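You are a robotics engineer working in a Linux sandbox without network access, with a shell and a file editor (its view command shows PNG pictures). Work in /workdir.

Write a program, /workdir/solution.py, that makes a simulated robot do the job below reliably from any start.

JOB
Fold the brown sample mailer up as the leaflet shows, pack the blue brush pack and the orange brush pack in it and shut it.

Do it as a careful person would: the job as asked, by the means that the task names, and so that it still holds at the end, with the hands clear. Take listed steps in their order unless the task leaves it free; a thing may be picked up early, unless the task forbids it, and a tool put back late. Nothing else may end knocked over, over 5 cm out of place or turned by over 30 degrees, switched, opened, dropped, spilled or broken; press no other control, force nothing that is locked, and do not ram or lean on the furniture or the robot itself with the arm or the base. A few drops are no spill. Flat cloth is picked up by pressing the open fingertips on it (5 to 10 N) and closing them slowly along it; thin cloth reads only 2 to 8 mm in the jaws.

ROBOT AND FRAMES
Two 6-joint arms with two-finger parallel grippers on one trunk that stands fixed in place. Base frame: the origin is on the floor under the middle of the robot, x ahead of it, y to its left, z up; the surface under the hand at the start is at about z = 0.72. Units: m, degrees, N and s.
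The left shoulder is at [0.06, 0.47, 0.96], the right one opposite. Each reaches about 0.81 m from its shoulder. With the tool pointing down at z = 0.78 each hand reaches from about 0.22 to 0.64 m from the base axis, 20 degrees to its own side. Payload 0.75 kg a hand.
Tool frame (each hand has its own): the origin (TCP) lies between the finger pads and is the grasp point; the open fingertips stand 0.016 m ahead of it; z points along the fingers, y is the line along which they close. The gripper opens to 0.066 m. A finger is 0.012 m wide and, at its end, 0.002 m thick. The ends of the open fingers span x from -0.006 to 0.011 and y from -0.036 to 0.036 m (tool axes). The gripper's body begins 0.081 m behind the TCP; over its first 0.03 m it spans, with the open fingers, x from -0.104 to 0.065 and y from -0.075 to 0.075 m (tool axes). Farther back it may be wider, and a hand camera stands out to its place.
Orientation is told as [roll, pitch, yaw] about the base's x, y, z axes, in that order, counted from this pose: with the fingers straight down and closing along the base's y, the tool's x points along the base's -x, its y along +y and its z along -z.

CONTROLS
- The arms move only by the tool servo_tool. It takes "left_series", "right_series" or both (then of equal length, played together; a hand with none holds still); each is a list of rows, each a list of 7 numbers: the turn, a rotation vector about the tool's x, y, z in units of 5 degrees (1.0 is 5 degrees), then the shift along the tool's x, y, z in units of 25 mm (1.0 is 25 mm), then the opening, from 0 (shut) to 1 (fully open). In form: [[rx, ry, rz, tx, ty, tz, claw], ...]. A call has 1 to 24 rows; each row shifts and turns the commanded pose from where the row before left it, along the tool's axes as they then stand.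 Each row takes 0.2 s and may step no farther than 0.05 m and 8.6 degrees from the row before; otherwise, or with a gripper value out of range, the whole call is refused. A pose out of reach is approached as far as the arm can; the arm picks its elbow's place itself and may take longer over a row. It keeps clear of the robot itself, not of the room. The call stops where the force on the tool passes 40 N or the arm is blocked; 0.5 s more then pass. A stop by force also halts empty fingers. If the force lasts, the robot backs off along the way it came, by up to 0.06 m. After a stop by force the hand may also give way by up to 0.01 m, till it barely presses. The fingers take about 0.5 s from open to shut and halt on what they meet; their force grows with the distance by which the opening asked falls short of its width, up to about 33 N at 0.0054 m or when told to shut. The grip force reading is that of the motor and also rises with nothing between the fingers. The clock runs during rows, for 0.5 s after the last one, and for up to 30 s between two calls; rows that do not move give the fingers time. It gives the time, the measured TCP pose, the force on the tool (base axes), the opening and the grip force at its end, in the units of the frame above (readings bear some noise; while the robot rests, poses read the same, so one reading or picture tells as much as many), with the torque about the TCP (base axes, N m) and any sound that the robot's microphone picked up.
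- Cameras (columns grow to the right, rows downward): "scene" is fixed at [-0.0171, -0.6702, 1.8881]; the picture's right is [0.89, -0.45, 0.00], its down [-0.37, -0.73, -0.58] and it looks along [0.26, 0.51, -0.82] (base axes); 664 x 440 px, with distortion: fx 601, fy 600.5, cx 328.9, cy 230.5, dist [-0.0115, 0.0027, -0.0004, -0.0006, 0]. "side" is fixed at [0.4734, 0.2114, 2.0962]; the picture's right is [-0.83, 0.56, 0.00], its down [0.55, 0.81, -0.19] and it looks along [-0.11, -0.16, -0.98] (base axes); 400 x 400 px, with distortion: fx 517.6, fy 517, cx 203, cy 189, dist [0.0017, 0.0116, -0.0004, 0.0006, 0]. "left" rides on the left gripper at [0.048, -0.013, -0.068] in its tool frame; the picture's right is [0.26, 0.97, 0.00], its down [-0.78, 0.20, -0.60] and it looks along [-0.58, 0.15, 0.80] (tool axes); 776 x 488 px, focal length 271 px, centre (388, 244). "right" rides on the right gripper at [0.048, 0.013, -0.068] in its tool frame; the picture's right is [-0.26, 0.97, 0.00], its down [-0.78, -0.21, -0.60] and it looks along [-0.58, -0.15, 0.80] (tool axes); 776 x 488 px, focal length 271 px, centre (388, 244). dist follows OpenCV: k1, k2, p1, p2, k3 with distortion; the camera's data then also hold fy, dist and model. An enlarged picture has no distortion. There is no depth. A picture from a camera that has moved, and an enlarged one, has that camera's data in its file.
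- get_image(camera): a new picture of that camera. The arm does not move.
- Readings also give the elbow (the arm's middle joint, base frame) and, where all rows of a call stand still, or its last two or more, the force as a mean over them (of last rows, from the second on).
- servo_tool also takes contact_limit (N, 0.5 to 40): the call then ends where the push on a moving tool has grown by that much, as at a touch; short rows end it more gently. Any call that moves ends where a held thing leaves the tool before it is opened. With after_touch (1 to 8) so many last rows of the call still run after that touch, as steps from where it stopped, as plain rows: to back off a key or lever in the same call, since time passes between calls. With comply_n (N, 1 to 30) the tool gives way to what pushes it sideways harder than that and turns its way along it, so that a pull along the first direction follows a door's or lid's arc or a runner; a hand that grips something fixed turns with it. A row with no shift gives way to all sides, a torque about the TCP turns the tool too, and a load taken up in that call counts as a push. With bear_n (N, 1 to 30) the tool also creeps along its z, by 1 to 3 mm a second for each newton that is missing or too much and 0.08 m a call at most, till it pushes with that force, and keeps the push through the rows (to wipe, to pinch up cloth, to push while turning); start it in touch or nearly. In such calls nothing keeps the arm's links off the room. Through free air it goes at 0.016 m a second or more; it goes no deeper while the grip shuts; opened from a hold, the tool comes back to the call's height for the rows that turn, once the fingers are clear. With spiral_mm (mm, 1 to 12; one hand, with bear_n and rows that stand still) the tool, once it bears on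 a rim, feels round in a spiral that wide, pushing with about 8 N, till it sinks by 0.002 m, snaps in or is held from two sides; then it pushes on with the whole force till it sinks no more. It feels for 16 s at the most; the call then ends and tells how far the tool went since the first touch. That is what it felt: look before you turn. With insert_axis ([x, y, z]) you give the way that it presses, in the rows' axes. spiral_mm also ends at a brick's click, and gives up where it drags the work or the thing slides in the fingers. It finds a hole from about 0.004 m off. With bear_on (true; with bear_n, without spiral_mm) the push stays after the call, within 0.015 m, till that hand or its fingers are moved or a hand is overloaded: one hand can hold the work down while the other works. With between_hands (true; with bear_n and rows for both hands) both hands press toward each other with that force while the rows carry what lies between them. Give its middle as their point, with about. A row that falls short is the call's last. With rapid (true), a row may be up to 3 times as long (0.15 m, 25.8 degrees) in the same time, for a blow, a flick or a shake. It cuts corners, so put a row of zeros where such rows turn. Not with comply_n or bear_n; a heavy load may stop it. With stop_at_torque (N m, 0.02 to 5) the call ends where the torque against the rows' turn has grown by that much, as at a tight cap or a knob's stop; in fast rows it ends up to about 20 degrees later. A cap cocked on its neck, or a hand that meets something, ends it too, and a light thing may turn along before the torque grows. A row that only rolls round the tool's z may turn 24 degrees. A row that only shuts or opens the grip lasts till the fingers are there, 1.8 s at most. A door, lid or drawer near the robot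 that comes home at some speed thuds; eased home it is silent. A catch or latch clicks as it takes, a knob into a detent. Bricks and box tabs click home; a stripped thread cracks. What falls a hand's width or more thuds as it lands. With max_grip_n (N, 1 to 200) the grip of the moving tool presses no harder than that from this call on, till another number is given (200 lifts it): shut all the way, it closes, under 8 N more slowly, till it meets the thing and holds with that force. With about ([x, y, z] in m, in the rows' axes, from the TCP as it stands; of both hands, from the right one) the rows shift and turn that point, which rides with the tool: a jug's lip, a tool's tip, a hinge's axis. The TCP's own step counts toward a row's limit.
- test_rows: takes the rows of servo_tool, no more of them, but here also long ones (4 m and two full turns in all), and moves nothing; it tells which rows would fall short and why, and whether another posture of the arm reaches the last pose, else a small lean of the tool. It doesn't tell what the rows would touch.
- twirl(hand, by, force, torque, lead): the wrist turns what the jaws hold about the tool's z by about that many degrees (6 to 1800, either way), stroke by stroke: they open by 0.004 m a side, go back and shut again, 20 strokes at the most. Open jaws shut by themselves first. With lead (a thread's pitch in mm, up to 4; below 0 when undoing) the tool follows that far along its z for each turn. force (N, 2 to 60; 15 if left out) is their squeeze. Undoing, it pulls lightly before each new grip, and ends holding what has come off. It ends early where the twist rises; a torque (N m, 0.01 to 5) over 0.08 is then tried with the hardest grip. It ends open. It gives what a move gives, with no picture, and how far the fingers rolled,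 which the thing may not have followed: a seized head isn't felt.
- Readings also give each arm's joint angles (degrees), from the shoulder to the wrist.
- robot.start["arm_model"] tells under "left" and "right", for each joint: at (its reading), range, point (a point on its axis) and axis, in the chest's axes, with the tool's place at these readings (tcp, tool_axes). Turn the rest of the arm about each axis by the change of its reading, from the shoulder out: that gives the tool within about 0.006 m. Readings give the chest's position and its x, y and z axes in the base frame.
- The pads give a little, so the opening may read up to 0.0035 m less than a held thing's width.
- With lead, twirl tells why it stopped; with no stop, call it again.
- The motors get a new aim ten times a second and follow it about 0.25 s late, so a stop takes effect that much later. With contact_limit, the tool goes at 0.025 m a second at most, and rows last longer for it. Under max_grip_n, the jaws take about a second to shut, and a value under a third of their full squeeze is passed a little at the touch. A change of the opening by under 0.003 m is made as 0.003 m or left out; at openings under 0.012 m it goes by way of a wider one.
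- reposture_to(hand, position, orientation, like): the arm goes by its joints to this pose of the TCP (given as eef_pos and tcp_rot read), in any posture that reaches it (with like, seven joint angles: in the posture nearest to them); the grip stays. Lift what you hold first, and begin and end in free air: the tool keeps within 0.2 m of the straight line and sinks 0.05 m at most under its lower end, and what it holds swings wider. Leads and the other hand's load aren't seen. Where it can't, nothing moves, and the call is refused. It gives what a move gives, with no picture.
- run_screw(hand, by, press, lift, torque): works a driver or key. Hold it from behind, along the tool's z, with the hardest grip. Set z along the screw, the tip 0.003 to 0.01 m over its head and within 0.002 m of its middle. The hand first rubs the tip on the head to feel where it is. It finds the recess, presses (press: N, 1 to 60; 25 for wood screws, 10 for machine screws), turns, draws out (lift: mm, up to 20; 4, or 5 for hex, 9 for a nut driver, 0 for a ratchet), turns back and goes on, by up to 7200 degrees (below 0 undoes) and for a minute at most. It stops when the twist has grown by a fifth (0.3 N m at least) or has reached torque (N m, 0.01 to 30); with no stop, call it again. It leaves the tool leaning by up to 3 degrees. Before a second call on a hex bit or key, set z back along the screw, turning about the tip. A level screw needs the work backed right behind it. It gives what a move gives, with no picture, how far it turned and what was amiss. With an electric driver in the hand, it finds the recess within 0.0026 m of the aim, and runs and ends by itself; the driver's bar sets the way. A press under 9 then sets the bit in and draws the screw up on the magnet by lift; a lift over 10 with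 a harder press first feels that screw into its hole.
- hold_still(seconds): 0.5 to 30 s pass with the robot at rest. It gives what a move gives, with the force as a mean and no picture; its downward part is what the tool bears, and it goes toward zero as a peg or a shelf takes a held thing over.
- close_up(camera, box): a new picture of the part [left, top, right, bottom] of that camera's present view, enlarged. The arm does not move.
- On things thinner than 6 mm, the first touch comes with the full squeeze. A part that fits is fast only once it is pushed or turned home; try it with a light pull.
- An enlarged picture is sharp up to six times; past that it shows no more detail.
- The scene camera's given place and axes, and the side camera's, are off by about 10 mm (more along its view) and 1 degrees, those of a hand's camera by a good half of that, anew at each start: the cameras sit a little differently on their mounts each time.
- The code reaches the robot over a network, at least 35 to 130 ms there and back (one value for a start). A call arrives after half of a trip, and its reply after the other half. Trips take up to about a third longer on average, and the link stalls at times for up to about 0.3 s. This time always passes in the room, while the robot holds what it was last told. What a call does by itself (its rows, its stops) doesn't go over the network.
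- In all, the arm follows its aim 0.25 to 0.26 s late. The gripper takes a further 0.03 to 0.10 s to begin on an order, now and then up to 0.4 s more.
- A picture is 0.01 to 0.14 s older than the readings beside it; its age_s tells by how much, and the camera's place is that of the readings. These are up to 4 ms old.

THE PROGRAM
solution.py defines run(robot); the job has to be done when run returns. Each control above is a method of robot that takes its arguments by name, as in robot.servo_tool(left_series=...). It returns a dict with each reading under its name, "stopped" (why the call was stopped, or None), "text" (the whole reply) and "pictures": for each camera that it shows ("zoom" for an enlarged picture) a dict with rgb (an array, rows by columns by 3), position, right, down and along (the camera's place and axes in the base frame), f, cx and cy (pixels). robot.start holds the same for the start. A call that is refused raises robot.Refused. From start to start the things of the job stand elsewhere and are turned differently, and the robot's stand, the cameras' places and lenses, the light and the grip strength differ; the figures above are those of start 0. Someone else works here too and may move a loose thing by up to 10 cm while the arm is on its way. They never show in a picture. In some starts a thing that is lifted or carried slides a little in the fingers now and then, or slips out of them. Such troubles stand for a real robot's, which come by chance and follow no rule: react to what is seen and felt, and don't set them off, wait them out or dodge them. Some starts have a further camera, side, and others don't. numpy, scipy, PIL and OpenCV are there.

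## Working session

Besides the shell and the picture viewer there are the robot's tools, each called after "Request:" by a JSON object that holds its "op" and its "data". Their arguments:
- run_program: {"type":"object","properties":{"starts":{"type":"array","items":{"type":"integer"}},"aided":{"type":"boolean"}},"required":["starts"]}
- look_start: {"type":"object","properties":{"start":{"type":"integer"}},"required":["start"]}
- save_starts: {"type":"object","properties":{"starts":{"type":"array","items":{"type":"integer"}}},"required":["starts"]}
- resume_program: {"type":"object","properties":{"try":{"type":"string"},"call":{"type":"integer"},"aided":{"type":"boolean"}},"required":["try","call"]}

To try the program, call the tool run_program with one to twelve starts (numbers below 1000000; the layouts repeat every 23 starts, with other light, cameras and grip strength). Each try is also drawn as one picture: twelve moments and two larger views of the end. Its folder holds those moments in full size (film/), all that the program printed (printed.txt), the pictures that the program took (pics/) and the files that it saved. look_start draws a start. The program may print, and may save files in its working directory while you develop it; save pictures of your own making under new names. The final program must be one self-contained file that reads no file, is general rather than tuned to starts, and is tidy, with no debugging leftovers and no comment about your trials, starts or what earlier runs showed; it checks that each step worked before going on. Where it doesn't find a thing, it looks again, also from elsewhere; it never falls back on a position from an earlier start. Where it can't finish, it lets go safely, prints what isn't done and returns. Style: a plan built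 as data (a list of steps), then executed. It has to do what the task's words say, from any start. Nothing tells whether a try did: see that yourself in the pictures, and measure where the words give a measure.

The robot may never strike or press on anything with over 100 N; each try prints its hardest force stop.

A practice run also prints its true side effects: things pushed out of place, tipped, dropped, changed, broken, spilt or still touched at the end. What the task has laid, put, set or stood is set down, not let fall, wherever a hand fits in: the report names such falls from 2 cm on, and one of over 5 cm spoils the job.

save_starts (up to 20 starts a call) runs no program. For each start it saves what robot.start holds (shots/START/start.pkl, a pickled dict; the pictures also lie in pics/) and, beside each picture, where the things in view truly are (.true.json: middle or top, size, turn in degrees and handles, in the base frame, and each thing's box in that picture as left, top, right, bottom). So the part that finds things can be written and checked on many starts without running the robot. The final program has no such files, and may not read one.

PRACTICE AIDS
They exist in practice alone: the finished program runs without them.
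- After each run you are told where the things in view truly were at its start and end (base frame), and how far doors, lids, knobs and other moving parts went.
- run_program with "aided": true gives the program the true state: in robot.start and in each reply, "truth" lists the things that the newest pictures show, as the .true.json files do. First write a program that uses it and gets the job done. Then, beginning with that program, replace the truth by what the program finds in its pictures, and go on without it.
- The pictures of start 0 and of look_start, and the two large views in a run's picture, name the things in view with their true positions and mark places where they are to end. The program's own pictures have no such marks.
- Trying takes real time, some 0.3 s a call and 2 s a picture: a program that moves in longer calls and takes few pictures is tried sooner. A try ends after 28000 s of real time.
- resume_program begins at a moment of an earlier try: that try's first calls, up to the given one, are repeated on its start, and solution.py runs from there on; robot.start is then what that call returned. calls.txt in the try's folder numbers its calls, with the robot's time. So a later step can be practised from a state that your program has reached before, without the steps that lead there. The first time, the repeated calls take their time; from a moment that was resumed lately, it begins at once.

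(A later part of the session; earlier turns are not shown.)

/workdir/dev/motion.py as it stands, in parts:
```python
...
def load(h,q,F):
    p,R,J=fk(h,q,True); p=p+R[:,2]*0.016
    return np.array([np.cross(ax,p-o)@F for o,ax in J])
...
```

```bash
cd /workdir/dev; cat plan.py see.py look.py track.py rem.py drv.py
```

```text
UPWARD=np.array([0,0,1.])
from scipy.ndimage import distance_transform_edt
from scipy.spatial import cKDTree
import os
OUTSIDE=np.array([distance_transform_edt(m==0) for m in MASKS],np.float32)
def edges(*spans,step=14):
    G=np.stack(np.meshgrid(*[np.linspace(a,b,max(2,int((b-a)/step)+1)) for a,b in spans],indexing='ij'),-1); k=np.zeros(G.shape[:3],int)
    k[[0,-1]]+=1; k[:,[0,-1]]+=1; k[:,:,[0,-1]]+=1; return G[k>=2]
def hand_points(h,width=0):
    y=-13*SIDE[h]; P=[edges((-30,30),(-76,76),(-100,-70)),edges((-104,-30),(-24,24),(-135,-81)),edges((30,66),(y-14,y+14),(-95,-72)),edges((-30,30),(-40,40),(-280,-130),step=30)]
    for t in np.arange(78,21,-8):
        x0,x1,y=[np.interp(t,[0,20,56,66],v) for v in ((-1,-9,-24,-28),(9,16,30,34),(2,10.6,26,26))]; P.insert(0,[(x,s*(y+width/2),16-t) for x in (x0,4,x1) for s in (1,-1)])
    return np.vstack(P)
def clearance(P,angles,pushed=(),nearest=24,spare=5):
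    """how far sets of points (mm, mailer frame) keep from the raised panels, and how deep they reach through the pushed one"""
    Rs,ts=panel_frames(angles); d=P[...,2].copy(); through=np.zeros(len(P))
    for n,R,t,out in zip(NAMES,Rs,ts*1000,OUTSIDE):
        if R[2,2]>0.99 and t[2]<8 and n not in pushed: continue
        q=(P-t)@R; u=q[...,:2]+[130,240]; c=np.clip(u,0,[419,479]); beside=out[c[...,0].astype(int),c[...,1].astype(int)]+np.abs(u-c).sum(-1)
        if n in pushed: through=np.maximum(through,np.where((beside<2)&(q[...,2]<12),q[...,2]+2,0).max(1))
        else:
            d=np.minimum(d,np.hypot(beside,q[...,2])+np.where(np.arange(P.shape[1])<nearest,spare,0))
            depth=np.where(beside<1,q[...,2],0)[:,nearest:]; through=np.maximum(through,np.minimum(depth.max(1),-depth.min(1)))
    return d.min(-1),np.maximum(through,0)
def edge_gap(p,R,angles):
    """how far the cut edges keep from the body of hands at these poses (mm, mailer frame)"""
    Rs,ts=panel_frames(angles); E=(np.einsum('nij,nj->ni',Rs[S_PANEL],S_POINT)+ts[S_PANEL])[S_HINGE<0][::2]*1000; q=(E[E[:,2]>12]-p[:,None])@R
    return np.min([np.linalg.norm(np.maximum(abs(q-middle)-half,0),axis=-1).min(1,initial=99) for middle,half in (((0,0,-85),(30,76,15)),((48,0,-84),(18,27,12)),((-67,0,-108),(37,24,27)),((0,0,-190),(30,40,90)))],axis=0)
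def ikv(h,p,R,flip):
    sg=SIDE[h]; w=p-HAND*R[:,:,2]-[.06,.47*sg,.96]
    az=np.arctan2(w[:,1],w[:,0]); r=np.hypot(w[:,0],w[:,1]); c=(r*r+w[:,2]**2-UP*UP-FORE*FORE)/(2*UP*FORE); e=np.arccos(np.clip(c,-1,1)); a=np.arctan2(r,w[:,2])-np.arctan2(FORE*np.sin(e),UP+FORE*np.cos(e))
    Q=Rot.from_euler('ZY',np.stack([az,a+e],1)).as_matrix().transpose(0,2,1)@R
    q6=np.arccos(np.clip(Q[:,2,2],-1,1)); q5=np.arctan2(Q[:,1,2],Q[:,0,2]); q7=np.arctan2(Q[:,2,1],-Q[:,2,0])
    if flip: q5,q6,q7=q5-np.sign(q5)*np.pi,-q6,q7-np.sign(q7)*np.pi
    return np.degrees(np.stack([-sg*az,a,e,-sg*q5,q6,-q7*sg],1))+[0,-BEND,BEND,0,0,0]
def room(b,h,p,R):
    """joint angles for poses, in both postures of the wrist, and how many degrees they have to spare"""
    q=np.vstack([ikv(h,p,R,flip) for flip in (False,True)])-b.arm[h].cal[:6]; p,R=fkv(h,q)[:2]; B=p[:,None]+BODY@R.transpose(0,2,1)
    return q,np.minimum.reduce([(q-LOW).min(1),(HIGH-q).min(1),600*np.maximum(B[...,0]-0.179,B[...,2]-0.855).min(1)])
def room_near(b,h,p,R,near):
    """the same, in whichever posture lies nearer to given joint angles"""
    q,spare=room(b,h,p,R); own=np.arange(len(q)); other=np.roll(own,len(p)); k=np.where(np.abs(q-near).sum(1)<np.abs(q[other]-near).sum(1),own,other)
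    return q[k],spare[k]
def tilted(t,az): return ex(np.radians(t)*np.array([-sin(az),cos(az),0]))
ATTITUDES=np.array([tilted(t,az)@attitude(UPWARD,np.array([cos(r),sin(r),0])) for t in range(0,66,8) for az in np.linspace(0,360,int(30*sin(t))+1,endpoint=False) for r in range(0,360,20)])
def steer(b,h,stations,keep=600,rigid=False,holding=False,turn=50):
    """for each station (poses, opening, angles, pushed panel, dislike) pick the pose that keeps the hand clear and the joints free"""
    p,R=b.arm[OTHER[h]].goal; other=cKDTree(((p-b.c)*1000+hand_points(OTHER[h],b.arm[OTHER[h]].claw)@R.T)@b.M); trail=[]; dbg=[]
    for p,R,width,angles,pushed,dislike in stations:
        q,spare=room(b,h,p,R)
        if len(trail) in (0,len(stations)-1) and not holding: spare=np.minimum(spare,room_near(b,h,p+UPWARD*0.07-R[:,:,2]*0.035,R,q)[1])
        q,spare,i=q[spare>0],spare[spare>0],np.nonzero(spare>0)[0]%len(p)
        if not len(i): raise Short('no way for the %s hand'%h)
        each,k=np.unique(i,return_inverse=True); at,axes=(p[each]-b.c)@b.M*1000,b.M.T@R[each]; P=at[:,None]+hand_points(h,width)@axes.transpose(0,2,1)
        angles={**b.ang,**angles}; gap,through=clearance(P,angles,pushed); apart=other.query(P[:,::3],distance_upper_bound=60)[0].min(1)
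        for sway in angles.get('sway',(0,)): gap=np.minimum(gap,edge_gap(at,axes,{**angles,'back':angles['back']+sway}))
        cost=(np.maximum(14-gap,0)/3)**2+(through/2)**2+(np.maximum(14-P[:,24:,2].min(1),0)/1.2)**2+(np.maximum(30-apart,0)/4)**2
        cost=cost[k]+(np.maximum(12-spare,0)/4)**2+(dislike+np.zeros(len(p)))[i]
        if trail:
            links=total[:,None]+(((last[:,None]-q[None]).astype(np.float32)/20)**2).sum(-1)+1e3*(faced.reshape(-1,9)@R[i].reshape(-1,9).T<1+2*cos(turn)-1e-3)+1e4*rigid*(trail[-1][0][:,None]!=i)
            came=links.argmin(0); cost=cost+links.min(0)
        else: came=i*0; cost=cost+(((b.arm[h].qg-q)/(3 if holding else 150))**2).sum(-1)
        best=np.argsort(cost)[:keep]; total,last,faced=cost[best],q[best],R[i[best]]; trail.append((i[best],came[best],last,gap[k][best])); dbg.append(np.c_[through[k],P[:,24:,2].min(1)[k],apart[k].clip(0,99),spare][best])
    j=0; way=[]; gaps=[]; more=[]
    for (i,came,q,gap),st in zip(trail[::-1],stations[::-1]): way.insert(0,(st[0][i[j]],st[1][i[j]],st[2],q[j])); gaps.insert(0,int(gap[j])); more.insert(0,np.r_[q[j],gap[j],dbg.pop()[j]]); j=came[j]
    b.cost=total[0]
    if not getattr(b,'quiet',0): print('   steer %.0f'%total[0],gaps,*['(%.0f,%.0f,%.0f)'%(np.degrees(np.arccos(-R[2,2])),np.degrees(np.arctan2(-R[1,2],-R[0,2])),np.degrees(np.arctan2(-R[1,0],-R[0,0]))) for R in [b.M.T@w[1] for w in way[::3]]])
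    if os.environ.get('Q'): print('q gap through low apart spare',np.array(more).round().astype(int),sep='\n')
    return way
def poke(b,P,angles,pushed,dislike=0):
    """a station for the shut fingertips at P, in any attitude"""
    R=b.M@ATTITUDES; return b.c+(b.M@P-R@[4,0,16])/1000,R,0,angles,pushed,dislike
def point(panel,angles,P):
    Rs,ts=panel_frames(angles); i=NAMES.index(panel); return Rs[i]@P+ts[i]*1000
def leaned(b,P,body,across,width,angles,pushed=(),most=40,dislike=0,scale=25,pivot=0,step=8):
    """a station for the finger on the side 'across' at P; the hand may lean about the line along which it closes"""
    across=unit(across); leans=np.arange(-most,most+1,step); side=np.cross(body,across); turns=[ex(across*np.radians(t)) for t in leans]
    ws=[b.tip(P-pivot*side*(side@turn@body),turn@body,turn@side*m,width,across) for turn in turns for m in (1,-1)]
    return np.array([w[0] for w in ws]),np.array([w[1] for w in ws]),width,angles,pushed,np.repeat((leans/scale)**2,2)+dislike
def carried(b,station,route):
    """the stations that one becomes as the mailer follows a route"""
    p,R=station[:2]
    return [(c+(p-b.c)@b.M@M.T,M@b.M.T@R,0,dict.fromkeys(HINGES,0),(),0) for M,c in map(turned,route)]
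from scipy.optimize import least_squares
from scipy.spatial import ConvexHull
from scipy.linalg import block_diag
def block(xs,ys,zs): return np.array([(x,y,z) for x in xs for y in ys for z in zs],float)
def finger_parts(width):
    """convex parts of both fingers (mm, tool frame)"""
    tip=np.vstack([block((-1,10),(0,2),(16,)),block((-9,14),(0,10.6),(-4,)),block((-24,21),(2,27),(-40,))])
    root=np.vstack([block((-24,24),(2,26),(-34,)),block((-26,26),(2,33),(-46,-72))])
    return [(P+[0,width/2,0])*[1,s,1] for P in (tip,root) for s in (1,-1)]
def arm_parts(a,q=None):
    """convex parts of an arm (m, base frame)"""
    p,R,J=fk(a.h,(a.q if q is None else q)+a.cal[:6],True); y=-13*SIDE[a.h]
    hand=finger_parts(a.width if q is None else 66)+[block((-32,32),(-80,80),(-104,-68)),block((-108,0),(-30,30),(-150,-78)),block((20,72),(y-22,y+22),(-110,-64)),block((-45,45),(-48,48),(-240,-100))]
    cube=block(*[(-0.05,0.05)]*3)
    return [p+P@R.T/1000 for P in hand]+[np.vstack([J[i][0]+cube,J[k][0]+cube]) for i,k in ((1,2),(2,4))]
class View:
    """a picture, the place it was taken from, and its distance map to the outline of the brown board"""
    def __init__(s,pic,R,p):
        s.f,s.centre,s.R,s.p=pic['f'],np.array([pic['cx'],pic['cy']]),R,p; s.rgb=pic['rgb']; s.size=np.array(s.rgb.shape[1::-1])
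        s.log=np.log(cv2.GaussianBlur(s.rgb.astype(np.float32),(0,0),0.8)+5); s.blind=np.zeros(s.rgb.shape[:2],np.uint8)
    def pixels(s,P,pose=None):
        R,p=pose or (s.R,s.p); d=(P-p)@R
        return s.centre+s.f*d[...,:2]/np.maximum(d[...,2:],1e-3)
    def fill(s,mask,P,grow=0):
        """paint a convex body"""
        if ((P-s.p)@s.R[:,2]<0.006).any():
            P=(P[:,None,None]+(P[None]-P[:,None])[:,:,None]*np.linspace(0,0.5,12)[:,None]).reshape(-1,3); P=P[(P-s.p)@s.R[:,2]>0.006]
        if len(P)>2:
            hull=cv2.convexHull(np.round(s.pixels(P)*16).astype(np.int32)); cv2.fillConvexPoly(mask,hull,1,shift=4)
            if grow: cv2.polylines(mask,[hull],True,1,2*grow,shift=4)
    def at(s,image,uv,outside=0):
        return map_coordinates(image,[uv[...,1],uv[...,0]],order=1,cval=outside,output=np.float32)
    def free(s,P):
        uv=s.pixels(P); return (s.at(s.blind,uv,1)==0)&((P-s.p)@s.R[:,2]>0.02)&(uv>4).all(-1)&(uv<s.size-5).all(-1)
    def cast(s):
        """the colour cast, taken from the board on the table"""
        P=block(np.arange(0.2,0.62,0.004),np.arange(-0.15,0.5,0.004),[TABLE]); uv=s.pixels(P[s.free(P)]).astype(int); c=s.log[uv[:,1],uv[:,0]]
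        c=c[:,:1]-c[:,1:]; c=c[(c[:,1]>0.33)&(c[:,1]<0.8)]
        if len(c)<200: return None
        counts,bins=np.histogram(c[:,1],np.arange(0.33,0.8,0.02))
        return np.median(c[abs(c[:,1]-bins[counts.argmax()])<0.06],axis=0)-[0.19,0.45]
    def sort_colours(s,cast):
        green,s.warm=np.moveaxis(s.log[...,:1]-s.log[...,1:]-cast.astype(np.float32),-1,0)
        fits=np.minimum.reduce([s.warm-0.22,1.05-s.warm,0.16-abs(green-0.42*s.warm),s.log[...,0]-3.0])
        s.brown=cv2.morphologyEx((fits>0).astype(np.uint8),cv2.MORPH_OPEN,np.ones((3,3)))
        s.distance=distance_map(np.where(cv2.dilate(s.brown,np.ones((3,3)))>0,fits,-0.2))
def distance_map(level):
    """signed distance (px) from the border of the region where level is positive"""
    inside=cv2.morphologyEx((cv2.resize(level,None,fx=2,fy=2)>0).astype(np.uint8),cv2.MORPH_CLOSE,np.ones((5,5)))
    d=cv2.distanceTransform(1-inside,cv2.DIST_L2,5)-cv2.distanceTransform(inside,cv2.DIST_L2,5)
    return cv2.resize((d-0.5*np.sign(d))/2,None,fx=0.5,fy=0.5,interpolation=cv2.INTER_AREA).clip(-300,300)
def locate(view,mask,shapes,height,centre,reach,yaws,cell=0.004):
    """where flat shapes (mm) match a mask best: x, y, yaw, the share that matches and the share in view"""
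    half=int(max(np.abs(P).max() for P in shapes)*1.3/1000/cell)+5; n=half+int(reach/cell); u=np.arange(-n,n+1)*cell
    G=block(centre[0]+u,centre[1]+u,[height]).reshape(len(u),len(u),3); seen=view.free(G).astype(np.float32); vote=(view.at(mask,view.pixels(G))*2-1)*seen; best=(-np.inf,)
    for yaw in yaws:
        shape=np.zeros((2*half+1,)*2,np.uint8)
        for P in shapes: cv2.fillPoly(shape,[np.round((placed(P/1000,(0,0,yaw))[:,::-1]/cell+half)*16).astype(np.int32)],1,shift=4)
        template=(2.*shape-cv2.dilate(shape,np.ones((7,7)))).astype(np.float32); score=cv2.matchTemplate(vote,template,cv2.TM_CCORR)
        i,k=np.unravel_index(score.argmax(),score.shape)
        if score[i,k]>best[0]: best=score[i,k],np.array([*G[i+half,k+half,:2],yaw]),(seen[i:i+2*half+1,k:k+2*half+1]*abs(template)).sum(),abs(template).sum()
    return best[1],best[0]/max(best[2],1),best[2]/best[3]
def placed(P,pose): return P@ex([0,0,pose[2]])[:2,:2].T+pose[:2]
def turned(pose): return ex([0,0,pose[2]]),np.array([*pose[:2],TABLE])
OUTLINES=[np.array(PANELS[n][3],float) for n in NAMES]
def board_points(pose,angles,panels,P):
    """flat points of panels, in the base frame"""
    Rs,ts=panel_frames(angles); M,c=turned(pose)
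    return (np.einsum('nij,nj->ni',Rs[panels],P)+ts[panels])@M.T+c
SOLIDS=[np.array([(*p,z) for p in o[ConvexHull(o).vertices] for z in (-1.35,1.35)])/1000 for o in OUTLINES]
def silhouette(view,pose,angles):
    mask=np.zeros_like(view.blind); Rs,ts=panel_frames(angles); M,c=turned(pose)
    for P,R,t in zip(SOLIDS,Rs,ts): view.fill(mask,(P@R.T+t)@M.T+c)
    return mask
def rim(view,pose,angles):
    """the edge points (panel, flat point) that this view shows against something else than the mailer"""
    where=lambda P:board_points(pose,angles,S_PANEL,P); lift=np.array([0,0,THICK/2]); W=where(S_POINT); uv=view.pixels(W)
    along=view.pixels(where(S_POINT+S_DIR*0.001))-uv; normal=along[:,::-1]*[1,-1]/(np.linalg.norm(along,axis=1)[:,None]+1e-9)
    side=lambda P:np.sign(((view.pixels(where(P))-uv)*normal).sum(1))[:,None]
    normal=normal*side(S_POINT+S_OUT*0.001); P=S_POINT+lift*side(S_POINT+lift); uv=view.pixels(where(P)); mask=silhouette(view,pose,angles)
    keep=view.free(W)&(view.at(mask,uv+2.5*normal)<0.3)&(view.at(mask,uv+6*normal)<0.3)
    return S_PANEL[keep],P[keep]
def fit_camera(view,pose):
    """move a view's camera till the flat blank's outline fits; gives the fit's weight matrix, or None"""
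    found,match,share=locate(view,view.brown,OUTLINES,TABLE,pose[:2],0.08,pose[2]+np.radians(np.arange(-12,13,2)))
    if match<0.6 or share<0.15: return None
    (M,c),(M1,c1)=turned(pose),turned(found); view.R,view.p=M@M1.T@view.R,c+M@M1.T@(view.p-c1)
    for scale in (6,2,0.7):
        P=board_points(pose,{},*rim(view,pose,{})); pivot=P.mean(0) if len(P) else c
        moved=lambda x:(ex(x[:3])@view.R,pivot+ex(x[:3])@(view.p-pivot)+x[3:])
        fit=least_squares(lambda x:np.r_[view.at(view.distance,view.pixels(P,moved(x-1)),50),(x[:3]-1)/0.05,(x[3:]-1)/0.02],np.ones(6),loss='cauchy',f_scale=scale,x_scale=[.01]*3+[.002]*3,diff_step=1e-4,max_nfev=25)
        view.R,view.p=moved(fit.x-1)
    good=abs(fit.fun[:-6])<1.5; view.dbg='%d/%d %.2f'%(good.sum(),len(good),np.median(abs(fit.fun[:-6])))
    if good.sum()<60 or good.mean()<0.65: return None
    T=np.eye(6); T[3:,:3]=np.cross(np.eye(3),view.p-pivot).T
    spread=T@np.linalg.inv(fit.jac.T@fit.jac)@T.T+np.diag([0.001]*3+[0.0003]*3)**2
    return np.linalg.cholesky(np.linalg.inv(spread)).T

def snap(b,h):
    """a picture from a hand's camera"""
    a=b.arm[h]; reply=b.r.get_image(camera=h); b.upd(reply); view=View(reply['pictures'][h],*a.camera()); view.q=a.q.copy()
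    for P in arm_parts(a)[:4]: view.fill(view.blind,P,4 if a.shots else 14)
    for P in arm_parts(b.arm[OTHER[h]]): view.fill(view.blind,P,4)
    if a.cast is None: a.cast=view.cast()
    view.sort_colours(np.array([0.05,0.1]) if a.cast is None else a.cast); b.keep(view,h)
    return view
FINGER_EDGES=np.array([np.add(p,np.subtract(q,p)*u)+[0,33,0] for p,q in (((9.6,0.8,14),(13.5,11,-8)),((8,0,16),(0,0,16)),((-1.8,0,14),(-10.6,0,-8))) for u in np.linspace(0,1,5)])/1000
def solve_arms(b,fingers=()):
    """the joint and camera offsets of both arms, and the blank's places, that explain all shots"""
    def misfit(x):
        cals,places=dict(zip(HANDS,x[:24].reshape(2,12))),x[24:].reshape(-1,3); out=[((places-b.places)/[0.03,0.03,0.05]).ravel()]
        for h,cal in cals.items():
            R0,p0=ex(cal[6:9])@MOUNT[h][1],MOUNT[h][0]+cal[9:]; out.append(cal/np.repeat([1,3,0.008,0.007],3))
            for i,q,Rc,pc,weight in b.arm[h].shots:
                p,R=fk(h,q+cal[:6]); M,c=turned(places[i]); out.append(weight@np.r_[rv(M.T@R@R0@Rc.T),(p+R@p0-c)@M-pc])
            if h in fingers: view,distance=fingers[h]; out.append(view.at(distance,view.pixels(np.vstack([FINGER_EDGES,FINGER_EDGES*[1,-1,1]]),(R0,p0)))/2)
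        return np.concatenate(out)
    scale=np.r_[np.tile(np.repeat([1,1,0.01,0.003],3),2),np.tile([0.003,0.003,0.01],len(b.places))]; x0=np.r_[b.arm['left'].cal,b.arm['right'].cal,np.ravel(b.places)]
    x=x0+scale*(least_squares(lambda u:misfit(x0+scale*(u-1)),np.ones(len(x0)),loss='soft_l1',f_scale=1.5,diff_step=1e-3,max_nfev=20).x-1)
    for h,cal in zip(HANDS,x[:24].reshape(2,12)): a=b.arm[h]; a.cal=cal; a.goal=fk(h,a.qg+cal[:6])
    b.places=list(x[24:].reshape(-1,3)); set_pose(b,b.places[-1])
def add_shot(b,h,view):
    weight=fit_camera(view,pose_of(b)); a=b.arm[h]; print('   shot',h,getattr(view,'dbg',None),weight is not None)
    if weight is not None:
        T=np.kron(np.eye(2),b.M); a.shots.append((len(b.places)-1,view.q,b.M.T@view.R,(view.p-b.c)@b.M,weight@T)); solve_arms(b)
    return weight is not None
def finger_map(views):
    """distance map to the outline of the open fingers: what stays dark in all pictures"""
    light=np.max([v.log[...,1]-np.percentile(v.log[:150,:,1],60) for v in views],axis=0)
    return views[0],distance_map((-0.3-light).astype(np.float32))
def fkv(h,Q):
    """tool positions and axes, elbows and wrists for rows of joint angles"""
    sg=SIDE[h]; a=np.radians(Q); turn=lambda seq,*v:Rot.from_euler(seq,np.stack(v,1)).as_matrix()
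    elbow=[.06,.47*sg,.96]+turn('ZY',-sg*a[:,0],a[:,1])@[.06,0,.3]; F=turn('ZY',-sg*a[:,0],a[:,1]+a[:,2]); wrist=elbow+F[:,:,2]*FORE
    R=F@turn('ZYZ',-sg*a[:,3],a[:,4],-sg*a[:,5]); return wrist+R[:,:,2]*HAND,R,elbow,wrist
def arm_points(b,h,Q,width):
    p,R,elbow,wrist=fkv(h,Q+b.arm[h].cal[:6]); hand=np.vstack([block((4,),(-width/2,width/2),(16,)),hand_points(h,width)]); hand=hand[hand[:,2]>-230]
    links=elbow[:,None]+(wrist-elbow)[:,None]*np.linspace(0,1,6)[:,None]
    return np.concatenate([p[:,None]+hand@R.transpose(0,2,1)/1000,(links[:,:,None]+block(*[(-0.035,0.035)]*3)).reshape(len(Q),-1,3)],1)
def gaps(b,h,Q,width):
    """how far (mm) an arm at these joint angles keeps from everything around it"""
    P=arm_points(b,h,Q,width); x,y,z=np.moveaxis(P,-1,0); g=b.arm[OTHER[h]]; other=cKDTree(arm_points(b,g.h,g.qg[None],g.claw)[0])
    leaflet=np.maximum.reduce([b.leaflet[0]+0.25*(z-TABLE)-x,abs(y-b.leaflet[1])-0.28,z-1.08]); tray=np.maximum(np.hypot(x-b.tray[0],y-b.tray[1])-0.13,z-TABLE-0.022)
    room=np.minimum.reduce([np.maximum(x-0.16,z-0.835),leaflet,tray,np.maximum(0.53-y,z-0.83)]).min(1)*1000; apart=other.query(P[:,::3],distance_upper_bound=0.1)[0].min(1)*1000-25
    gap,through=clearance((P-b.c)@b.M*1000,b.ang,nearest=0)
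    return np.minimum.reduce([room,apart,gap-through])
def travel(b,h,q,width=None,want=22):
    """go by the joints, round whatever is in the way"""
    a=b.arm[h]; width=a.claw if width is None else width; q0=a.qg
    def raised(q):
        p,R=fk(h,q+a.cal[:6]); Q,spare=room_near(b,h,p+[(0,0,0.07),(-0.03,0,0.15),(0,0.1*SIDE[h],0.1)],np.array([R]*3),q)
        return [[]]+[[v] for v in Q[:3][spare[:3]>0]]+[[np.r_[q[0],min(q[1],-5),95,q[3:]]]]
    ways=[np.array([q0,*u,*v,q]) for u in raised(q0) for v in raised(q)]+[np.array([q0,np.r_[HOME[h],q0[3:]],np.r_[HOME[h],q[3:]],q])]
    length=lambda w:np.abs(np.diff(w,axis=0)*[2,2,2,1,1,1]).max(1).sum(); best=(-np.inf,None); ends=gaps(b,h,np.array([q0,q]),max(width,a.claw))
    for way in sorted(ways,key=length):
        Q=np.vstack([np.linspace(u,v,int(np.abs((v-u)*[3,3,3,1,1,0.7]).max()/7)+2) for u,v in zip(way,way[1:])]); tips=fkv(h,Q)[0]
        need=np.minimum(want,np.min([e-2+150*np.linalg.norm(tips-t,axis=1) for e,t in zip(ends,tips[[0,-1]])],axis=0)); spare=(gaps(b,h,Q,max(width,a.claw))-need).min()
        if spare>best[0]: best=spare,way
        if spare>=0: break
    if best[0]<-5 or len(best[1])>2: print('   travel',h,len(best[1]),'%.0f'%best[0],ends.round())
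    for v in best[1][1:]: b.swing(h,v)
    if abs(width-a.claw)>1: b.jaws(h,width)
def viewpoints(b,h,targets,distances,count=500):
    """joint angles from which the hand's camera sees a target above its fingers"""
    rng=np.random.default_rng(0); R=ATTITUDES[rng.integers(len(ATTITUDES),size=8*count)]; a=b.arm[h]
    p=np.array(targets)[rng.integers(len(targets),size=len(R))]-R@unit([-0.22,0,1])*rng.choice(distances,len(R))[:,None]-R@MOUNT[h][0]
    q,spare=room_near(b,h,p,R,a.qg); return q[:len(p)][(spare[:len(p)]>8)&(abs(q[:len(p),4])>15)][:count]
def gather(b,h,count):
    """take pictures of the flat blank in postures that differ as much as they can, and calibrate the arm from them"""
    a=b.arm[h]; Q=viewpoints(b,h,[b.c+b.M@(x,y*SIDE[h],0) for x,y in ((0,0.03),(0.04,0.1),(-0.03,0.1))],(0.17,0.21,0.26,0.32)); Q=Q[gaps(b,h,Q,66)>(30 if a.shots else 50)]
    p,R=fkv(h,Q)[:2]; apart=lambda q:np.linalg.norm((Q-q)*[3,3,3,1,1.5,0.8],axis=1); tried=[shot[1] for shot in a.shots]; want=len(tried)+count; views=[]
    for _ in range(count+4):
        worth=np.min([apart(q) for q in tried],axis=0)-0.25*apart(a.qg) if a.shots else 600*p[:,2]-300*R[:,2,2]-0.5*apart(a.qg)+sum(np.minimum(apart(q),60) for q in tried)
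        tried.append(Q[worth.argmax()])
        try: travel(b,h,tried[-1],66,30)
        except Short: continue
        views.append(snap(b,h)); add_shot(b,h,views[-1])
        if len(a.shots)==want: return views
    raise Short('the %s camera does not find the flat mailer'%h)
def scene_view(b):
    reply=b.r.get_image(camera='scene'); b.upd(reply); pic=reply['pictures']['scene']; view=View(pic,np.stack([pic[k] for k in ('right','down','along')],1),np.array(pic['position']))
    for a in b.arm.values():
        for P in arm_parts(a): view.fill(view.blind,P,6)
    cast=view.cast(); view.sort_colours(np.array([0.05,0.1]) if cast is None else cast); b.keep(view,'scene')
    return view
def visible_edges(view,pose,angles):
    """the cut edges that this view shows against other parts of the mailer"""
    Rs,ts=panel_frames(angles); M,c=turned(pose); W=board_points(pose,angles,S_PANEL,S_POINT)
    return view.free(W)&(S_HINGE<0)&~hidden((W-c)@M,(view.p-c)@M,Rs,ts,S_PANEL,0.004)
def unpack(x): return x[:3]*[0.001,0.001,np.pi/180],dict(zip(HINGES,x[3:]))
def state_of(b): return np.r_[pose_of(b)*[1000,1000,180/np.pi],[b.ang[n] for n in HINGES]]
def blind_view(b,h,pic,R,p,q):
    view=View(pic,R,p); a=b.arm[h]; grow=max(1,round(4*view.f/271))
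    for P in arm_parts(a,q)[:4]+arm_parts(b.arm[OTHER[h]]): view.fill(view.blind,P,grow)
    return view
def best_view(b,h,wanted,known,used):
    """the joint angles from which a picture tells most about the mailer's place and the wanted hinges, and what is known then"""
    a=b.arm[h]; x=state_of(b); pose,angles=unpack(x); points=lambda x:board_points(*unpack(x),S_PANEL,S_POINT); W=points(x)
    moves=np.stack([points(x+d)-W for d in np.eye(len(x))*0.1],1)/0.1; ahead=board_points(pose,angles,S_PANEL,S_POINT+S_DIR*0.001)
    targets=[b.c+UPWARD*0.03]+[W[S_PANEL==NAMES.index(n)].mean(0) for n in wanted]
    Q=viewpoints(b,h,targets,(0.16,0.2,0.25,0.3),400); Q=Q[(gaps(b,h,Q,66)>28)&np.all([np.abs(Q-q).max(1)>18 for q in [np.full(6,999)]+used],axis=0)][:140]; care=np.array([1,1,2]+[0.3*(n in wanted) for n in HINGES])**2; options=[]
    small=dict(rgb=np.zeros((163,259,3),np.uint8),f=271/3,cx=388/3,cy=244/3)
    for q in Q:
        view=blind_view(b,h,small,*a.camera(q),q); uv=view.pixels(W); along=view.pixels(ahead)-uv; size=np.linalg.norm(along,axis=1)[:,None]+1e-9; normal=along[:,::-1]*[1,-1]/size
        mask=silhouette(view,pose,angles); outer=np.minimum(view.at(mask,uv+2.5*normal),view.at(mask,uv-2.5*normal))<0.3
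        weight=visible_edges(view,pose,angles)*np.where(outer,1,0.3)*np.sqrt(np.minimum(size[:,0]/0.4,1))
        turns=np.stack([np.cross(d,W-view.p)*0.003 for d in np.eye(3)]+[W*0+d*0.0007 for d in np.eye(3)],1)
        J=((view.pixels(W[:,None]+0.1*np.concatenate([moves,turns],1))-uv[:,None])*normal[:,None]).sum(-1)*10*weight[:,None]
        info=J.T@J+block_diag(known,np.eye(6)); spread=np.linalg.inv(info)[:-6,:-6]
        options.append((np.sqrt(care@np.diag(spread))+0.0012*np.abs((q-a.qg)*[2,2,2,1,1,1]).max(),q,spread))
    if not options: raise Short('the %s camera finds no viewpoint'%h)
    _,q,spread=min(options,key=lambda o:o[0])
    return q,np.linalg.inv(spread)
def look(b,h,*wanted,views=2):
    b.look()
    if OFFLINE and not globals().get('VIEWS'): return
    known=np.diag([1/10,1/10,1/5]+[1/20 if n in wanted else 1/4 for n in HINGES])**2
    used=[]
    for _ in range(views+3):
        q,more=best_view(b,h,wanted,known,used); used.append(q); b.wanted=wanted
        try: travel(b,h,q,66)
        except Short as why: print('   no view',why); continue
        known=more; views-=1
        if not OFFLINE: snap(b,h)
        if not views: break
    b.look()
class Counted:
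    def __init__(s,r,n): s.__dict__.update(r=r,n=n)
    def __getattr__(s,k):
        v=getattr(s.r,k)
        if k in('start','Refused'): return v
        def f(**kw): s.n+=1; return v(**kw)
        return f
def run(robot):
    import base64,traceback,sys,time
    real=sys.stdout; sys.stdout=open('log.txt','w',buffering=1)
    try: run2(robot)
    finally: sys.stdout=real
def run2(robot):
    import base64,traceback,time
    t0=time.time()
    r=Counted(robot,0); b=Rig(r)
    if STATE:
        n,d,arms=pickle.loads(base64.b64decode(STATE)); r.n=n; b.__dict__.update(d)
        for h in HANDS: b.arm[h].__dict__.update(arms[h])
        b.take(robot.start)
    try:
        for i in range(FROM,min(TO,len(STEPS))):
            st=STEPS[i]; b.tag=i; print('==',i,st.what,b.last['clock'],r.n,'real %.0f'%(time.time()-t0)); assert attempt(b,st),'gave up'
            pickle.dump((r.n,{k:v for k,v in b.__dict__.items() if k not in('r','arm','last')},{h:b.arm[h].__dict__ for h in HANDS}),open('st%d.pkl'%(i+1),'wb'))
    except Exception as e:
        print(type(e).__name__,e,[(f.name,f.lineno) for f in traceback.extract_tb(e.__traceback__)][1:])
        if hasattr(b,'c'): b.note('fail',*HANDS)
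    print('end',b.last['clock'],r.n,'real %.0f'%(time.time()-t0))
import sys,os,traceback
import sim
for _f in ('lib0','kin','model','motion','plan','see','look','track','steps'): exec(compile(open(f'/workdir/dev/{_f}.py').read(),_f,'exec'))
OFFLINE=True
if os.environ.get('X'): exec(compile(open('/workdir/dev/'+os.environ['X']+'.py').read(),'x','exec'))
n,a,z=map(int,sys.argv[1:4]); kw=eval('dict(%s)'%(sys.argv[4] if len(sys.argv)>4 else ''))
r=sim.Robot(n,**kw); b=Rig(r); os.makedirs('/tmp/ck',exist_ok=True)
if a:
    st,d=pickle.load(open(f'/tmp/ck/{n}_{a}.pkl','rb')); r.restore(st); b.__dict__.update(d)
try:
    for i in range(a,min(z,len(STEPS))):
        print('==',i,STEPS[i].what,'t=%.0f calls=%d'%(r.d.time,r.calls)); assert attempt(b,STEPS[i]),'gave up'
        pickle.dump((r.state(),{k:v for k,v in b.__dict__.items() if k!='r'}),open(f'/tmp/ck/{n}_{i+1}.pkl','wb'))
except Exception: print(traceback.format_exc(limit=-4)); b.note('fail',*HANDS,az=200)
if r.frames: r.frames=r.frames[-16:]; r.sheet()
```

```bash
cd /workdir/dev; python3 -c "
import json
L=json.load(open('lay.json'))
for k,v in (L.items() if isinstance(L,dict) else enumerate(L)): print(k,v)
"; grep -n "def \|^class" sim.py; cat t12.py; ls /tmp/ck | sort -t_ -k1,1n -k2,2n | tr '\n' ' '
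```

```text
0 {'m': [0.3343567670909261, 0.0859154549872113, 0.48726789666358034], 'tray': [0.393, -0.306, -32.0], 'packs': [[0.359, -0.284, 58.0], [0.427, -0.327, 58.0]]}
1 {'m': [0.4101032802711458, 0.24806186761807053, -0.21891484285472027], 'tray': [0.505, -0.104, -76.0], 'packs': [[0.495, -0.065, 14.0], [0.515, -0.143, 14.0]]}
2 {'m': [0.3482082120173568, 0.2921126886862549, -0.3831108566182039], 'tray': [0.425, -0.1045, -100.0], 'packs': [[0.432, -0.065, -10.0], [0.418, -0.144, -10.0]]}
3 {'m': [0.32438859300609585, 0.26674815759780274, 0.00713124260411747], 'tray': [0.387, -0.138, 150.0], 'packs': [[0.422, -0.158, -120.0], [0.352, -0.118, -120.0]]}
4 {'m': [0.4320538916559032, 0.18755957139392257, 0.37781187417999007], 'tray': [0.5635, -0.263, 33.0], 'packs': [[0.53, -0.285, 123.0], [0.597, -0.241, 123.0]]}
5 {'m': [0.3211794903971256, 0.13230303027086573, -0.2958094526822397], 'tray': [0.441, -0.158, 54.0], 'packs': [[0.418, -0.19, 144.0], [0.465, -0.126, 144.0]]}
6 {'m': [0.3522746530691511, 0.16603297504677011, -0.6307368243170821], 'tray': [0.376, -0.20850000000000002, -161.0], 'packs': [[0.414, -0.196, -71.0], [0.338, -0.221, -71.0]]}
7 {'m': [0.34395089160184356, 0.20981043297544832, -0.18654305447650105], 'tray': [0.437, -0.223, -28.0], 'packs': [[0.402, -0.204, 62.0], [0.473, -0.242, 62.0]]}
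8 {'m': [0.4640760757203339, 0.2676123879123021, 0.29377298827845205], 'tray': [0.52, -0.064, -182.0], 'packs': [[0.56, -0.065, -92.0], [0.48, -0.063, -92.0]]}
9 {'m': [0.39675199606482886, 0.22792876606799065, -0.06541884809829654], 'tray': [0.507, -0.12, -221.0], 'packs': [[0.537, -0.146, -131.0], [0.477, -0.094, -131.0]]}
10 {'m': [0.3418236538705962, 0.15464059397072316, 0.14029681634083288], 'tray': [0.42100000000000004, -0.265, -11.0], 'packs': [[0.382, -0.258, 79.0], [0.46, -0.272, 79.0]]}
11 {'m': [0.3217697024293444, 0.20674098855230327, -0.23455944194085135], 'tray': [0.4, -0.145, 81.0], 'packs': [[0.394, -0.184, 171.0], [0.406, -0.105, 171.0]]}
12 {'m': [0.3589610351796151, 0.10063152607803356, 0.5399412743416311], 'tray': [0.435, -0.242, -160.0], 'packs': [[0.473, -0.228, -70.0], [0.398, -0.256, -70.0]]}
13 {'m': [0.3820049423653123, 0.16470824691796984, 0.45482675636418024], 'tray': [0.454, -0.236, -33.0], 'packs': [[0.421, -0.214, 57.0], [0.488, -0.257, 57.0]]}
14 {'m': [0.40810744568280316, 0.19263940726460943, 0.02445343094912488], 'tray': [0.565, -0.184, -257.0], 'packs': [[0.574, -0.223, -167.0], [0.556, -0.145, -167.0]]}
15 {'m': [0.3731943853297828, 0.2808034680545716, -0.06167414043125077], 'tray': [0.488, -0.126, 68.0], 'packs': [[0.473, -0.163, 158.0], [0.503, -0.089, 158.0]]}
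16 {'m': [0.33930803339880705, 0.1369666854556224, 0.2801814840001705], 'tray': [0.405, -0.25, 143.0], 'packs': [[0.437, -0.273, -127.0], [0.373, -0.226, -127.0]]}
17 {'m': [0.44176899302848316, 0.205225891381328, 0.31741611155621124], 'tray': [0.5685, -0.16599999999999998, 30.0], 'packs': [[0.534, -0.186, 120.0], [0.603, -0.146, 120.0]]}
18 {'m': [0.36376589626420097, 0.23493894426011444, 0.019168423905090073], 'tray': [0.45099999999999996, -0.201, 33.0], 'packs': [[0.418, -0.223, 123.0], [0.484, -0.179, 123.0]]}
19 {'m': [0.40572940100331467, 0.16424944938224958, 0.07583895881353282], 'tray': [0.4835, -0.23, -268.0], 'packs': [[0.485, -0.27, -178.0], [0.482, -0.19, -178.0]]}
20 {'m': [0.354, 0.311, -0.3490658503988659], 'tray': [0.5255000000000001, -0.0745, -33.0], 'packs': [[0.492, -0.053, 57.0], [0.559, -0.096, 57.0]]}
21 {'m': [0.308, 0.159, 0.24434609527920614], 'tray': [0.4305, -0.1845, -140.0], 'packs': [[0.461, -0.159, -50.0], [0.4, -0.21, -50.0]]}
22 {'m': [0.376, 0.265, -0.08726646259971647], 'tray': [0.43, -0.078, -102.0], 'packs': [[0.438, -0.039, -12.0], [0.422, -0.117, -12.0]]}
12:def V(a): return ' '.join('%.6f'%x for x in np.ravel(a))
13:def build(lay,mu_t,mu_f,mu_c):
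15:    def panel(n):
58:class Robot:
60:    def __init__(s,n,err=0,seed=0,mu_t=0.5,mu_f=0.5,mu_c=0.5):
71:    def state(s): return copy.deepcopy(({k:v for k,v in s.__dict__.items() if k not in('m','d','frames','start','gname')},s.d.qpos.copy(),s.d.qvel.copy(),s.d.time))
72:    def restore(s,st): st[0].pop('gname',0); s.__dict__.update(copy.deepcopy(st[0])); s.d.qpos[:]=st[1]; s.d.qvel[:]=st[2]; s.d.time=st[3]; s.wait(0.1); s.start=s.reply(None)
73:    def wait(s,T):
95:    def scan(s):
107:    def report(s):
109:    def truth(s):
114:    def reply(s,stop):
121:    def solve(s,h,p,R,like=None):
130:    def servo_tool(s,left_series=None,right_series=None,max_grip_n=None,**kw):
151:    def reposture_to(s,hand,position,orientation,like=None):
155:    def hold_still(s,seconds): s.wait(seconds); return s.reply(None)
156:    def faces(s):
163:    def view(s,tag,az=200,el=35,half=0.2,at=(0,0,60),size=380):
178:    def sheet(s,cols=4):
for _f in ('lib0','kin','model','motion','plan','see'): exec(open(f'/workdir/dev/{_f}.py').read())
A={k:90 for k in HINGES}; A.update(lid=1,tuck=0,wingL=0,wingR=0,front=87,back=87)
for tau in (9,12,15):
  print('tau',tau,'centre lift',round(67*sin(tau)))
  for l in range(0,36,5):
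    row=[]
    for X in range(-25,31,5):
      best=-9
      for sg in (15,):
        for m in (1,-1):
          T=ex([0,-np.radians(l),0])@ex([-np.radians(tau),0,0])
          R=ex([0,-np.radians(l),0])@attitude(np.array([0,-sin(sg),cos(sg)]),np.array([0,m,0.]))
          C=block((-19,19),(-67,67),(0,18))@T.T; tip=T@[0,-42,8]; off=np.array([X-tip[0],0,2.7-C[:,2].min()]); p=tip+off-R@[4,0,16]
          P=np.vstack([hand_points('right',43),[(x,s*(21.5+y),z) for x in (-1,9) for s in (1,-1) for y,z in ((2,16),(6,6),(10.6,-4))]])@R.T+p
          g,t=clearance(P[None],A,spare=0); best=max(best,g[0]-1.35 if t[0]==0 else -t[0])
      row.append('%5.1f'%best)
    print('%2d'%l,*row,' drop %.0f'%((T@[0,0,9]+off)[2]-11.7))
print('  ',*['%5d'%x for x in range(-25,31,5)])
keep.pkl rec0.pkl rec1.pkl rec10.pkl rec11.pkl rec12.pkl rec13.pkl rec14.pkl rec2.pkl rec3.pkl rec4.pkl rec5.pkl rec6.pkl rec7.pkl rec8.pkl rec9.pkl 0_1.pkl 0_2.pkl 0_3.pkl 0_4.pkl 0_5.pkl 0_6.pkl 0_7.pkl 1_1.pkl 1_2.pkl 1_3.pkl 1_4.pkl 1_5.pkl 1_6.pkl 1_7.pkl 2_1.pkl 2_2.pkl 2_3.pkl 2_4.pkl 2_5.pkl 2_6.pkl 2_7.pkl 2_8.pkl 2_9.pkl 2_10.pkl 2_11.pkl 2_12.pkl 2_13.pkl 2_14.pkl 3_1.pkl 3_2.pkl 3_3.pkl 3_4.pkl 3_5.pkl 3_6.pkl 3_7.pkl 3_8.pkl 3_9.pkl 4_1.pkl 4_2.pkl 4_3.pkl 4_4.pkl 4_5.pkl 4_6.pkl 4_7.pkl 5_1.pkl 5_2.pkl 5_3.pkl 5_4.pkl 5_5.pkl 5_6.pkl 5_7.pkl 5_8.pkl 5_9.pkl 5_10.pkl 5_11.pkl 5_12.pkl 5_13.pkl 6_1.pkl 6_2.pkl 6_3.pkl 6_4.pkl 6_5.pkl 6_6.pkl 6_7.pkl 6_8.pkl 6_9.pkl 6_10.pkl 7_1.pkl 7_2.pkl 7_3.pkl 7_4.pkl 7_5.pkl 7_6.pkl 7_7.pkl 8_1.pkl 8_2.pkl 8_3.pkl 8_4.pkl 8_5.pkl 8_6.pkl 8_7.pkl 8_8.pkl 8_9.pkl 8_10.pkl 8_11.pkl 8_12.pkl 9_1.pkl 9_2.pkl 9_3.pkl 9_4.pkl 9_5.pkl 9_6.pkl 9_7.pkl 10_1.pkl 10_2.pkl 10_3.pkl 10_4.pkl 10_5.pkl 10_6.pkl 10_7.pkl 11_1.pkl 11_2.pkl 11_3.pkl 11_4.pkl 11_5.pkl 11_6.pkl 11_7.pkl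 11_8.pkl 11_9.pkl 11_10.pkl 11_11.pkl 12_1.pkl 12_2.pkl 12_3.pkl 12_4.pkl 12_5.pkl 12_6.pkl 12_7.pkl 12_8.pkl 12_9.pkl 12_10.pkl 12_11.pkl 12_12.pkl 12_13.pkl 12_14.pkl 12_15.pkl 12_16.pkl 12_17.pkl 12_18.pkl 12_19.pkl 12_20.pkl 12_21.pkl 12_22.pkl 12_23.pkl 12_24.pkl 12_25.pkl 12_26.pkl 13_1.pkl 13_2.pkl 13_3.pkl 13_4.pkl 13_5.pkl 13_6.pkl 13_7.pkl 14_1.pkl 14_2.pkl 14_3.pkl 14_4.pkl 14_5.pkl 14_6.pkl 14_7.pkl 15_1.pkl 15_2.pkl 15_3.pkl 15_4.pkl 15_5.pkl 15_6.pkl 15_7.pkl 16_1.pkl 16_2.pkl 16_3.pkl 16_4.pkl 16_5.pkl 16_6.pkl 16_7.pkl 17_1.pkl 17_2.pkl 17_3.pkl 17_4.pkl 17_5.pkl 17_6.pkl 17_7.pkl 18_1.pkl 18_2.pkl 18_3.pkl 18_4.pkl 18_5.pkl 18_6.pkl 18_7.pkl 19_1.pkl 19_2.pkl 19_3.pkl 19_4.pkl 19_5.pkl 19_6.pkl 19_7.pkl 20_1.pkl 20_2.pkl 20_3.pkl 20_4.pkl 20_5.pkl 20_6.pkl 20_7.pkl 21_1.pkl 21_2.pkl 21_3.pkl 21_4.pkl 21_5.pkl 21_6.pkl 21_7.pkl 22_1.pkl 22_2.pkl 22_3.pkl 22_4.pkl 22_5.pkl 22_6.pkl 22_7.pkl 22_8.pkl 22_9.pkl 22_10.pkl 22_11.pkl 
```

```bash
cd /workdir/dev; tail -60 /tmp/o2.txt | cut -c1-200
```

```text
   steer 5 [45, 25, 21, 22, 22, 22, 23, 19, 16, 12, 11, 16, 17, 23, 27, 52] (48,94,-165) (48,94,-165) (48,94,-165) (48,94,-165) (48,94,-165) (48,94,-165)
start l[-80 158  48] F[0 0 0] w0  |m [0 0] 0 t0 R.tipp>front:24 R.tipm>front:23
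ear in l[-31  58  26] F[1 2 1] w0 fearL=154 |m [0 0] 0 t0 R.tipp>front:25 R.tipm>front:23 L.tipp>fearL:3
ear done l[-15 140 110] F[0 0 0] w0 fearL=92 |m [0 0] 0 t0 R.tipp>front:24 R.tipm>front:24 L.tipp>fearL:3
== 10 raise the left outer wall t=343 calls=170
   steer 2 [20, 18, 23, 42, 56, 47, 28, 67, 60, 76] (45,90,-180) (52,90,-180) (64,90,-180) (56,100,-173)
before l[-24 218  36] F[0 0 0] w66 front=87 back=70 |m [4 1] -0 t18 R.tipp>front:26 R.tipm>front:25
in l[-24 189  35] F[0 3 0] w66  |m [4 0] -0 t18 R.tipp>front:25 R.tipm>front:23 L.tipm>innerL:3
up l[  6  76 117] F[ 0  1 -1] w66 back=73 outerL=90 topL=5 innerL=3 |m [ 3 -2] -0 t0 R.tipp>front:24 R.tipm>front:24 L.tipm>innerL:9 L.finm>tabL:9 L.finm>innerL:1
raised l[  6 222 172] F[0 0 0] w66 outerL=50 topL=2 innerL=2 |m [ 3 -2] -0 t0 R.tipp>front:24 R.tipm>front:24 L.tipm>innerL:1
== 11 roll the left wall in t=365 calls=180
   steer 4 [55, 36, 41, 40, 41, 41, 60] (56,86,154) (56,86,154) (56,86,154)
pushed l[ 39  68 157] F[0 0 0] w0 front=88 back=93 lid=9 |m [0 0] 0 t0 R.tipp>front:24 R.tipm>front:24 L.tipp>lid:1 L.tipp>tuck:0
   steer 27 [33, 30, 38, 45, 37, 24, 23, 19, 16, 15, 12, 14, 16, 16, 16, 13] (54,100,-174) (63,99,-173) (47,124,-164) (35,159,-172) (17,-160,178) (21,-164,178)
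before l[  4 241  48] F[0 0 0] w32 back=84 lid=3 |m [0 0] -0 t0 R.tipp>front:24 R.tipm>front:24 L.tipp>lid:1 L.tipp>tuck:0
    roll l[14 76 57] F[0 1 2] w46 front=87.8 back=82.7 fearL=91.6 bearL=90.1 outerL=90.6 topL=60.8 innerL=32.1 g0 R.tipp>front:24 R.tipm>front:24 L.finp>innerL:0 L.tipp>innerL:2 L.tipm>outerL:4
    roll l[13 83 23] F[1 1 3] w28 front=87.9 back=82.7 fearL=91.6 bearL=90.8 outerL=90.6 topL=89.1 innerL=70.6 g1 R.tipp>front:22 R.tipm>front:24 L.tipp>innerL:3 L.tipm>outerL:4
    roll l[13 92 22] F[1 0 1] w10 front=88.0 back=82.8 fearL=89.7 bearL=90.1 outerL=90.7 topL=72.8 innerL=108.1 g13 R.tipp>front:22 R.tipm>front:24 L.tipm>outerL:14 L.tipp>innerL:15
  ! heard: click
    wrung l[12 95 22] F[0 0 2] w19 front=88.1 back=83.3 fearL=90.0 bearL=90.1 outerL=90.9 topL=92.2 innerL=89.0 g9 R.tipp>front:24 R.tipm>front:24 L.tipm>outerL:9 L.tipp>innerL:11 L.finm>outerL:10
    eased l[12 96 21] F[0 0 0] w25 front=87.9 back=83.4 fearL=90.0 bearL=89.8 outerL=90.6 topL=90.8 innerL=89.5 g0 R.tipp>front:22 R.tipm>front:24 L.finm>outerL:24 L.tipp>innerL:23
side done l[ -6  87 117] F[0 0 0] w32 lid=2 fearL=90 bearL=90 outerL=91 topL=91 innerL=90 |m [0 1] -0 t0 R.tipp>front:22 R.tipm>front:24
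== 12 raise the right outer wall t=408 calls=201
   steer 7 [16, 14, 90] (13,116,89)
   travel left 4 10 [51. 66.]
front gripped l[-56  56  45] F[-1  1  0] w3 front=84 lid=1 fearR=88 |m [0 0] -0 t0 R.finm>fearR:2 L.tipp>front:23 L.tipm>front:22
   steer 12 [17, 15, 21, 23, 33, 38, 21, 44, 60, 76] (47,-68,11) (52,-80,6) (64,-81,7) (56,-80,7)
before r[ -23 -218   36] F[0 0 0] w66 front=87 |m [4 0] 0 t18 L.tipp>front:30 L.tipm>front:31
in r[ -25 -186   32] F[-1 -2  0] w66 innerR=-1 |m [4 2] 0 t19 L.tipp>front:30 L.tipm>front:29 R.tipm>innerR:5 R.finm>tabR:1
up r[  6 -76 115] F[ 0 -1 -1] w66 front=89 fearR=90 outerR=91 topR=6 innerR=3 |m [-3  1] 0 t0 L.tipp>front:26 L.tipm>front:25 R.tipm>innerR:22 R.finm>innerR:6 R.finm>tabR:21
raised r[   6 -222  173] F[0 0 0] w66 outerR=51 topR=2 innerR=2 |m [-3  1] 0 t0 L.tipp>front:24 L.tipm>front:25 R.tipm>innerR:1
== 13 draw the mailer near t=450 calls=223
carried to [0.345 0.19  8.001] l[-51  57  44] F[0 0 0] w3 front=87 outerR=48 |m [2 1] -0 t0 L.tipp>front:27 L.tipm>front:29
== 14 roll the right wall in t=457 calls=226
   Short no way for the right hand [('roll_wall', 222), ('steer', 53)]
stopped l[-53  55  43] F[ 0 -1  3] w3 r[ -89 -184  173] F[0 0 0] w66 front=88 |m [0 0] 0 t0 L.tipp>front:23 L.tipm>front:23
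   travel left 3 30 [ 52. 234.]
   steer 6 [16, 15, 90] (13,116,89)
   travel left 3 31 [234.  65.]
front gripped l[-56  55  45] F[-1  0  0] w3 front=84 |m [ 0 -1] -0 t0 L.tipp>front:28 L.tipm>front:25
   steer 3 [36, 18, 16, 16, 16, 17, 36] (64,-93,-142) (64,-93,-142) (64,-93,-142)
pushed r[ 40 -68 158] F[0 0 0] w0 front=89 back=91 lid=11 |m [0 0] -0 t0 L.tipp>front:26 L.tipm>front:23 R.tipm>wingR:2 R.tipm>lid:0
   Short no way for the right hand [('roll_wall', 222), ('steer', 53)]
stopped l[-53  56  45] F[-2 -1 10] w3 r[  92 -111  202] F[0 0 0] w0 back=86 lid=5 |m [0 0] 0 t0 L.tipp>front:25 L.tipm>front:23 R.tipm>lid:1
   travel left 3 17 [ 39. 234.]
   steer 6 [16, 15, 90] (13,116,89)
   travel left 3 25 [233.  55.]
front gripped l[-56  55  45] F[-1  0  0] w3 front=84 back=84 lid=3 |m [ 0 -1] -0 t0 L.tipp>front:26 L.tipm>front:25
   steer 2 [36, 18, 16, 16, 16, 17, 37] (64,-93,-142) (64,-93,-142) (64,-93,-142)
pushed r[ 40 -69 158] F[0 0 0] w0 front=89 back=91 lid=11 |m [0 0] -0 t0 L.tipp>front:25 L.tipm>front:24 R.tipm>wingR:2 R.tipm>lid:0
   Short no way for the right hand [('roll_wall', 222), ('steer', 53)]
stopped l[-53  56  45] F[-2 -1 11] w3 r[  94 -111  201] F[0 0 0] w0 back=86 lid=5 |m [0 0] 0 t0 L.tipp>front:25 L.tipm>front:23 R.tipm>lid:1
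   travel left 3 16 [ 38. 234.]
Traceback (most recent call last):
  File "/workdir/dev/drv.py", line 12, in <module>
    print('==',i,STEPS[i].what,'t=%.0f calls=%d'%(r.d.time,r.calls)); assert attempt(b,STEPS[i]),'gave up'
                                                                             ~~~~~~~^^^^^^^^^^^^
AssertionError: gave up

fail l[180 191 407] F[0 0 0] w27 r[  -1 -293  481] F[0 0 0] w24 front=84 back=84 |m [0 0] 0 t0 L.tipp>front:23 L.tipm>front:22
```

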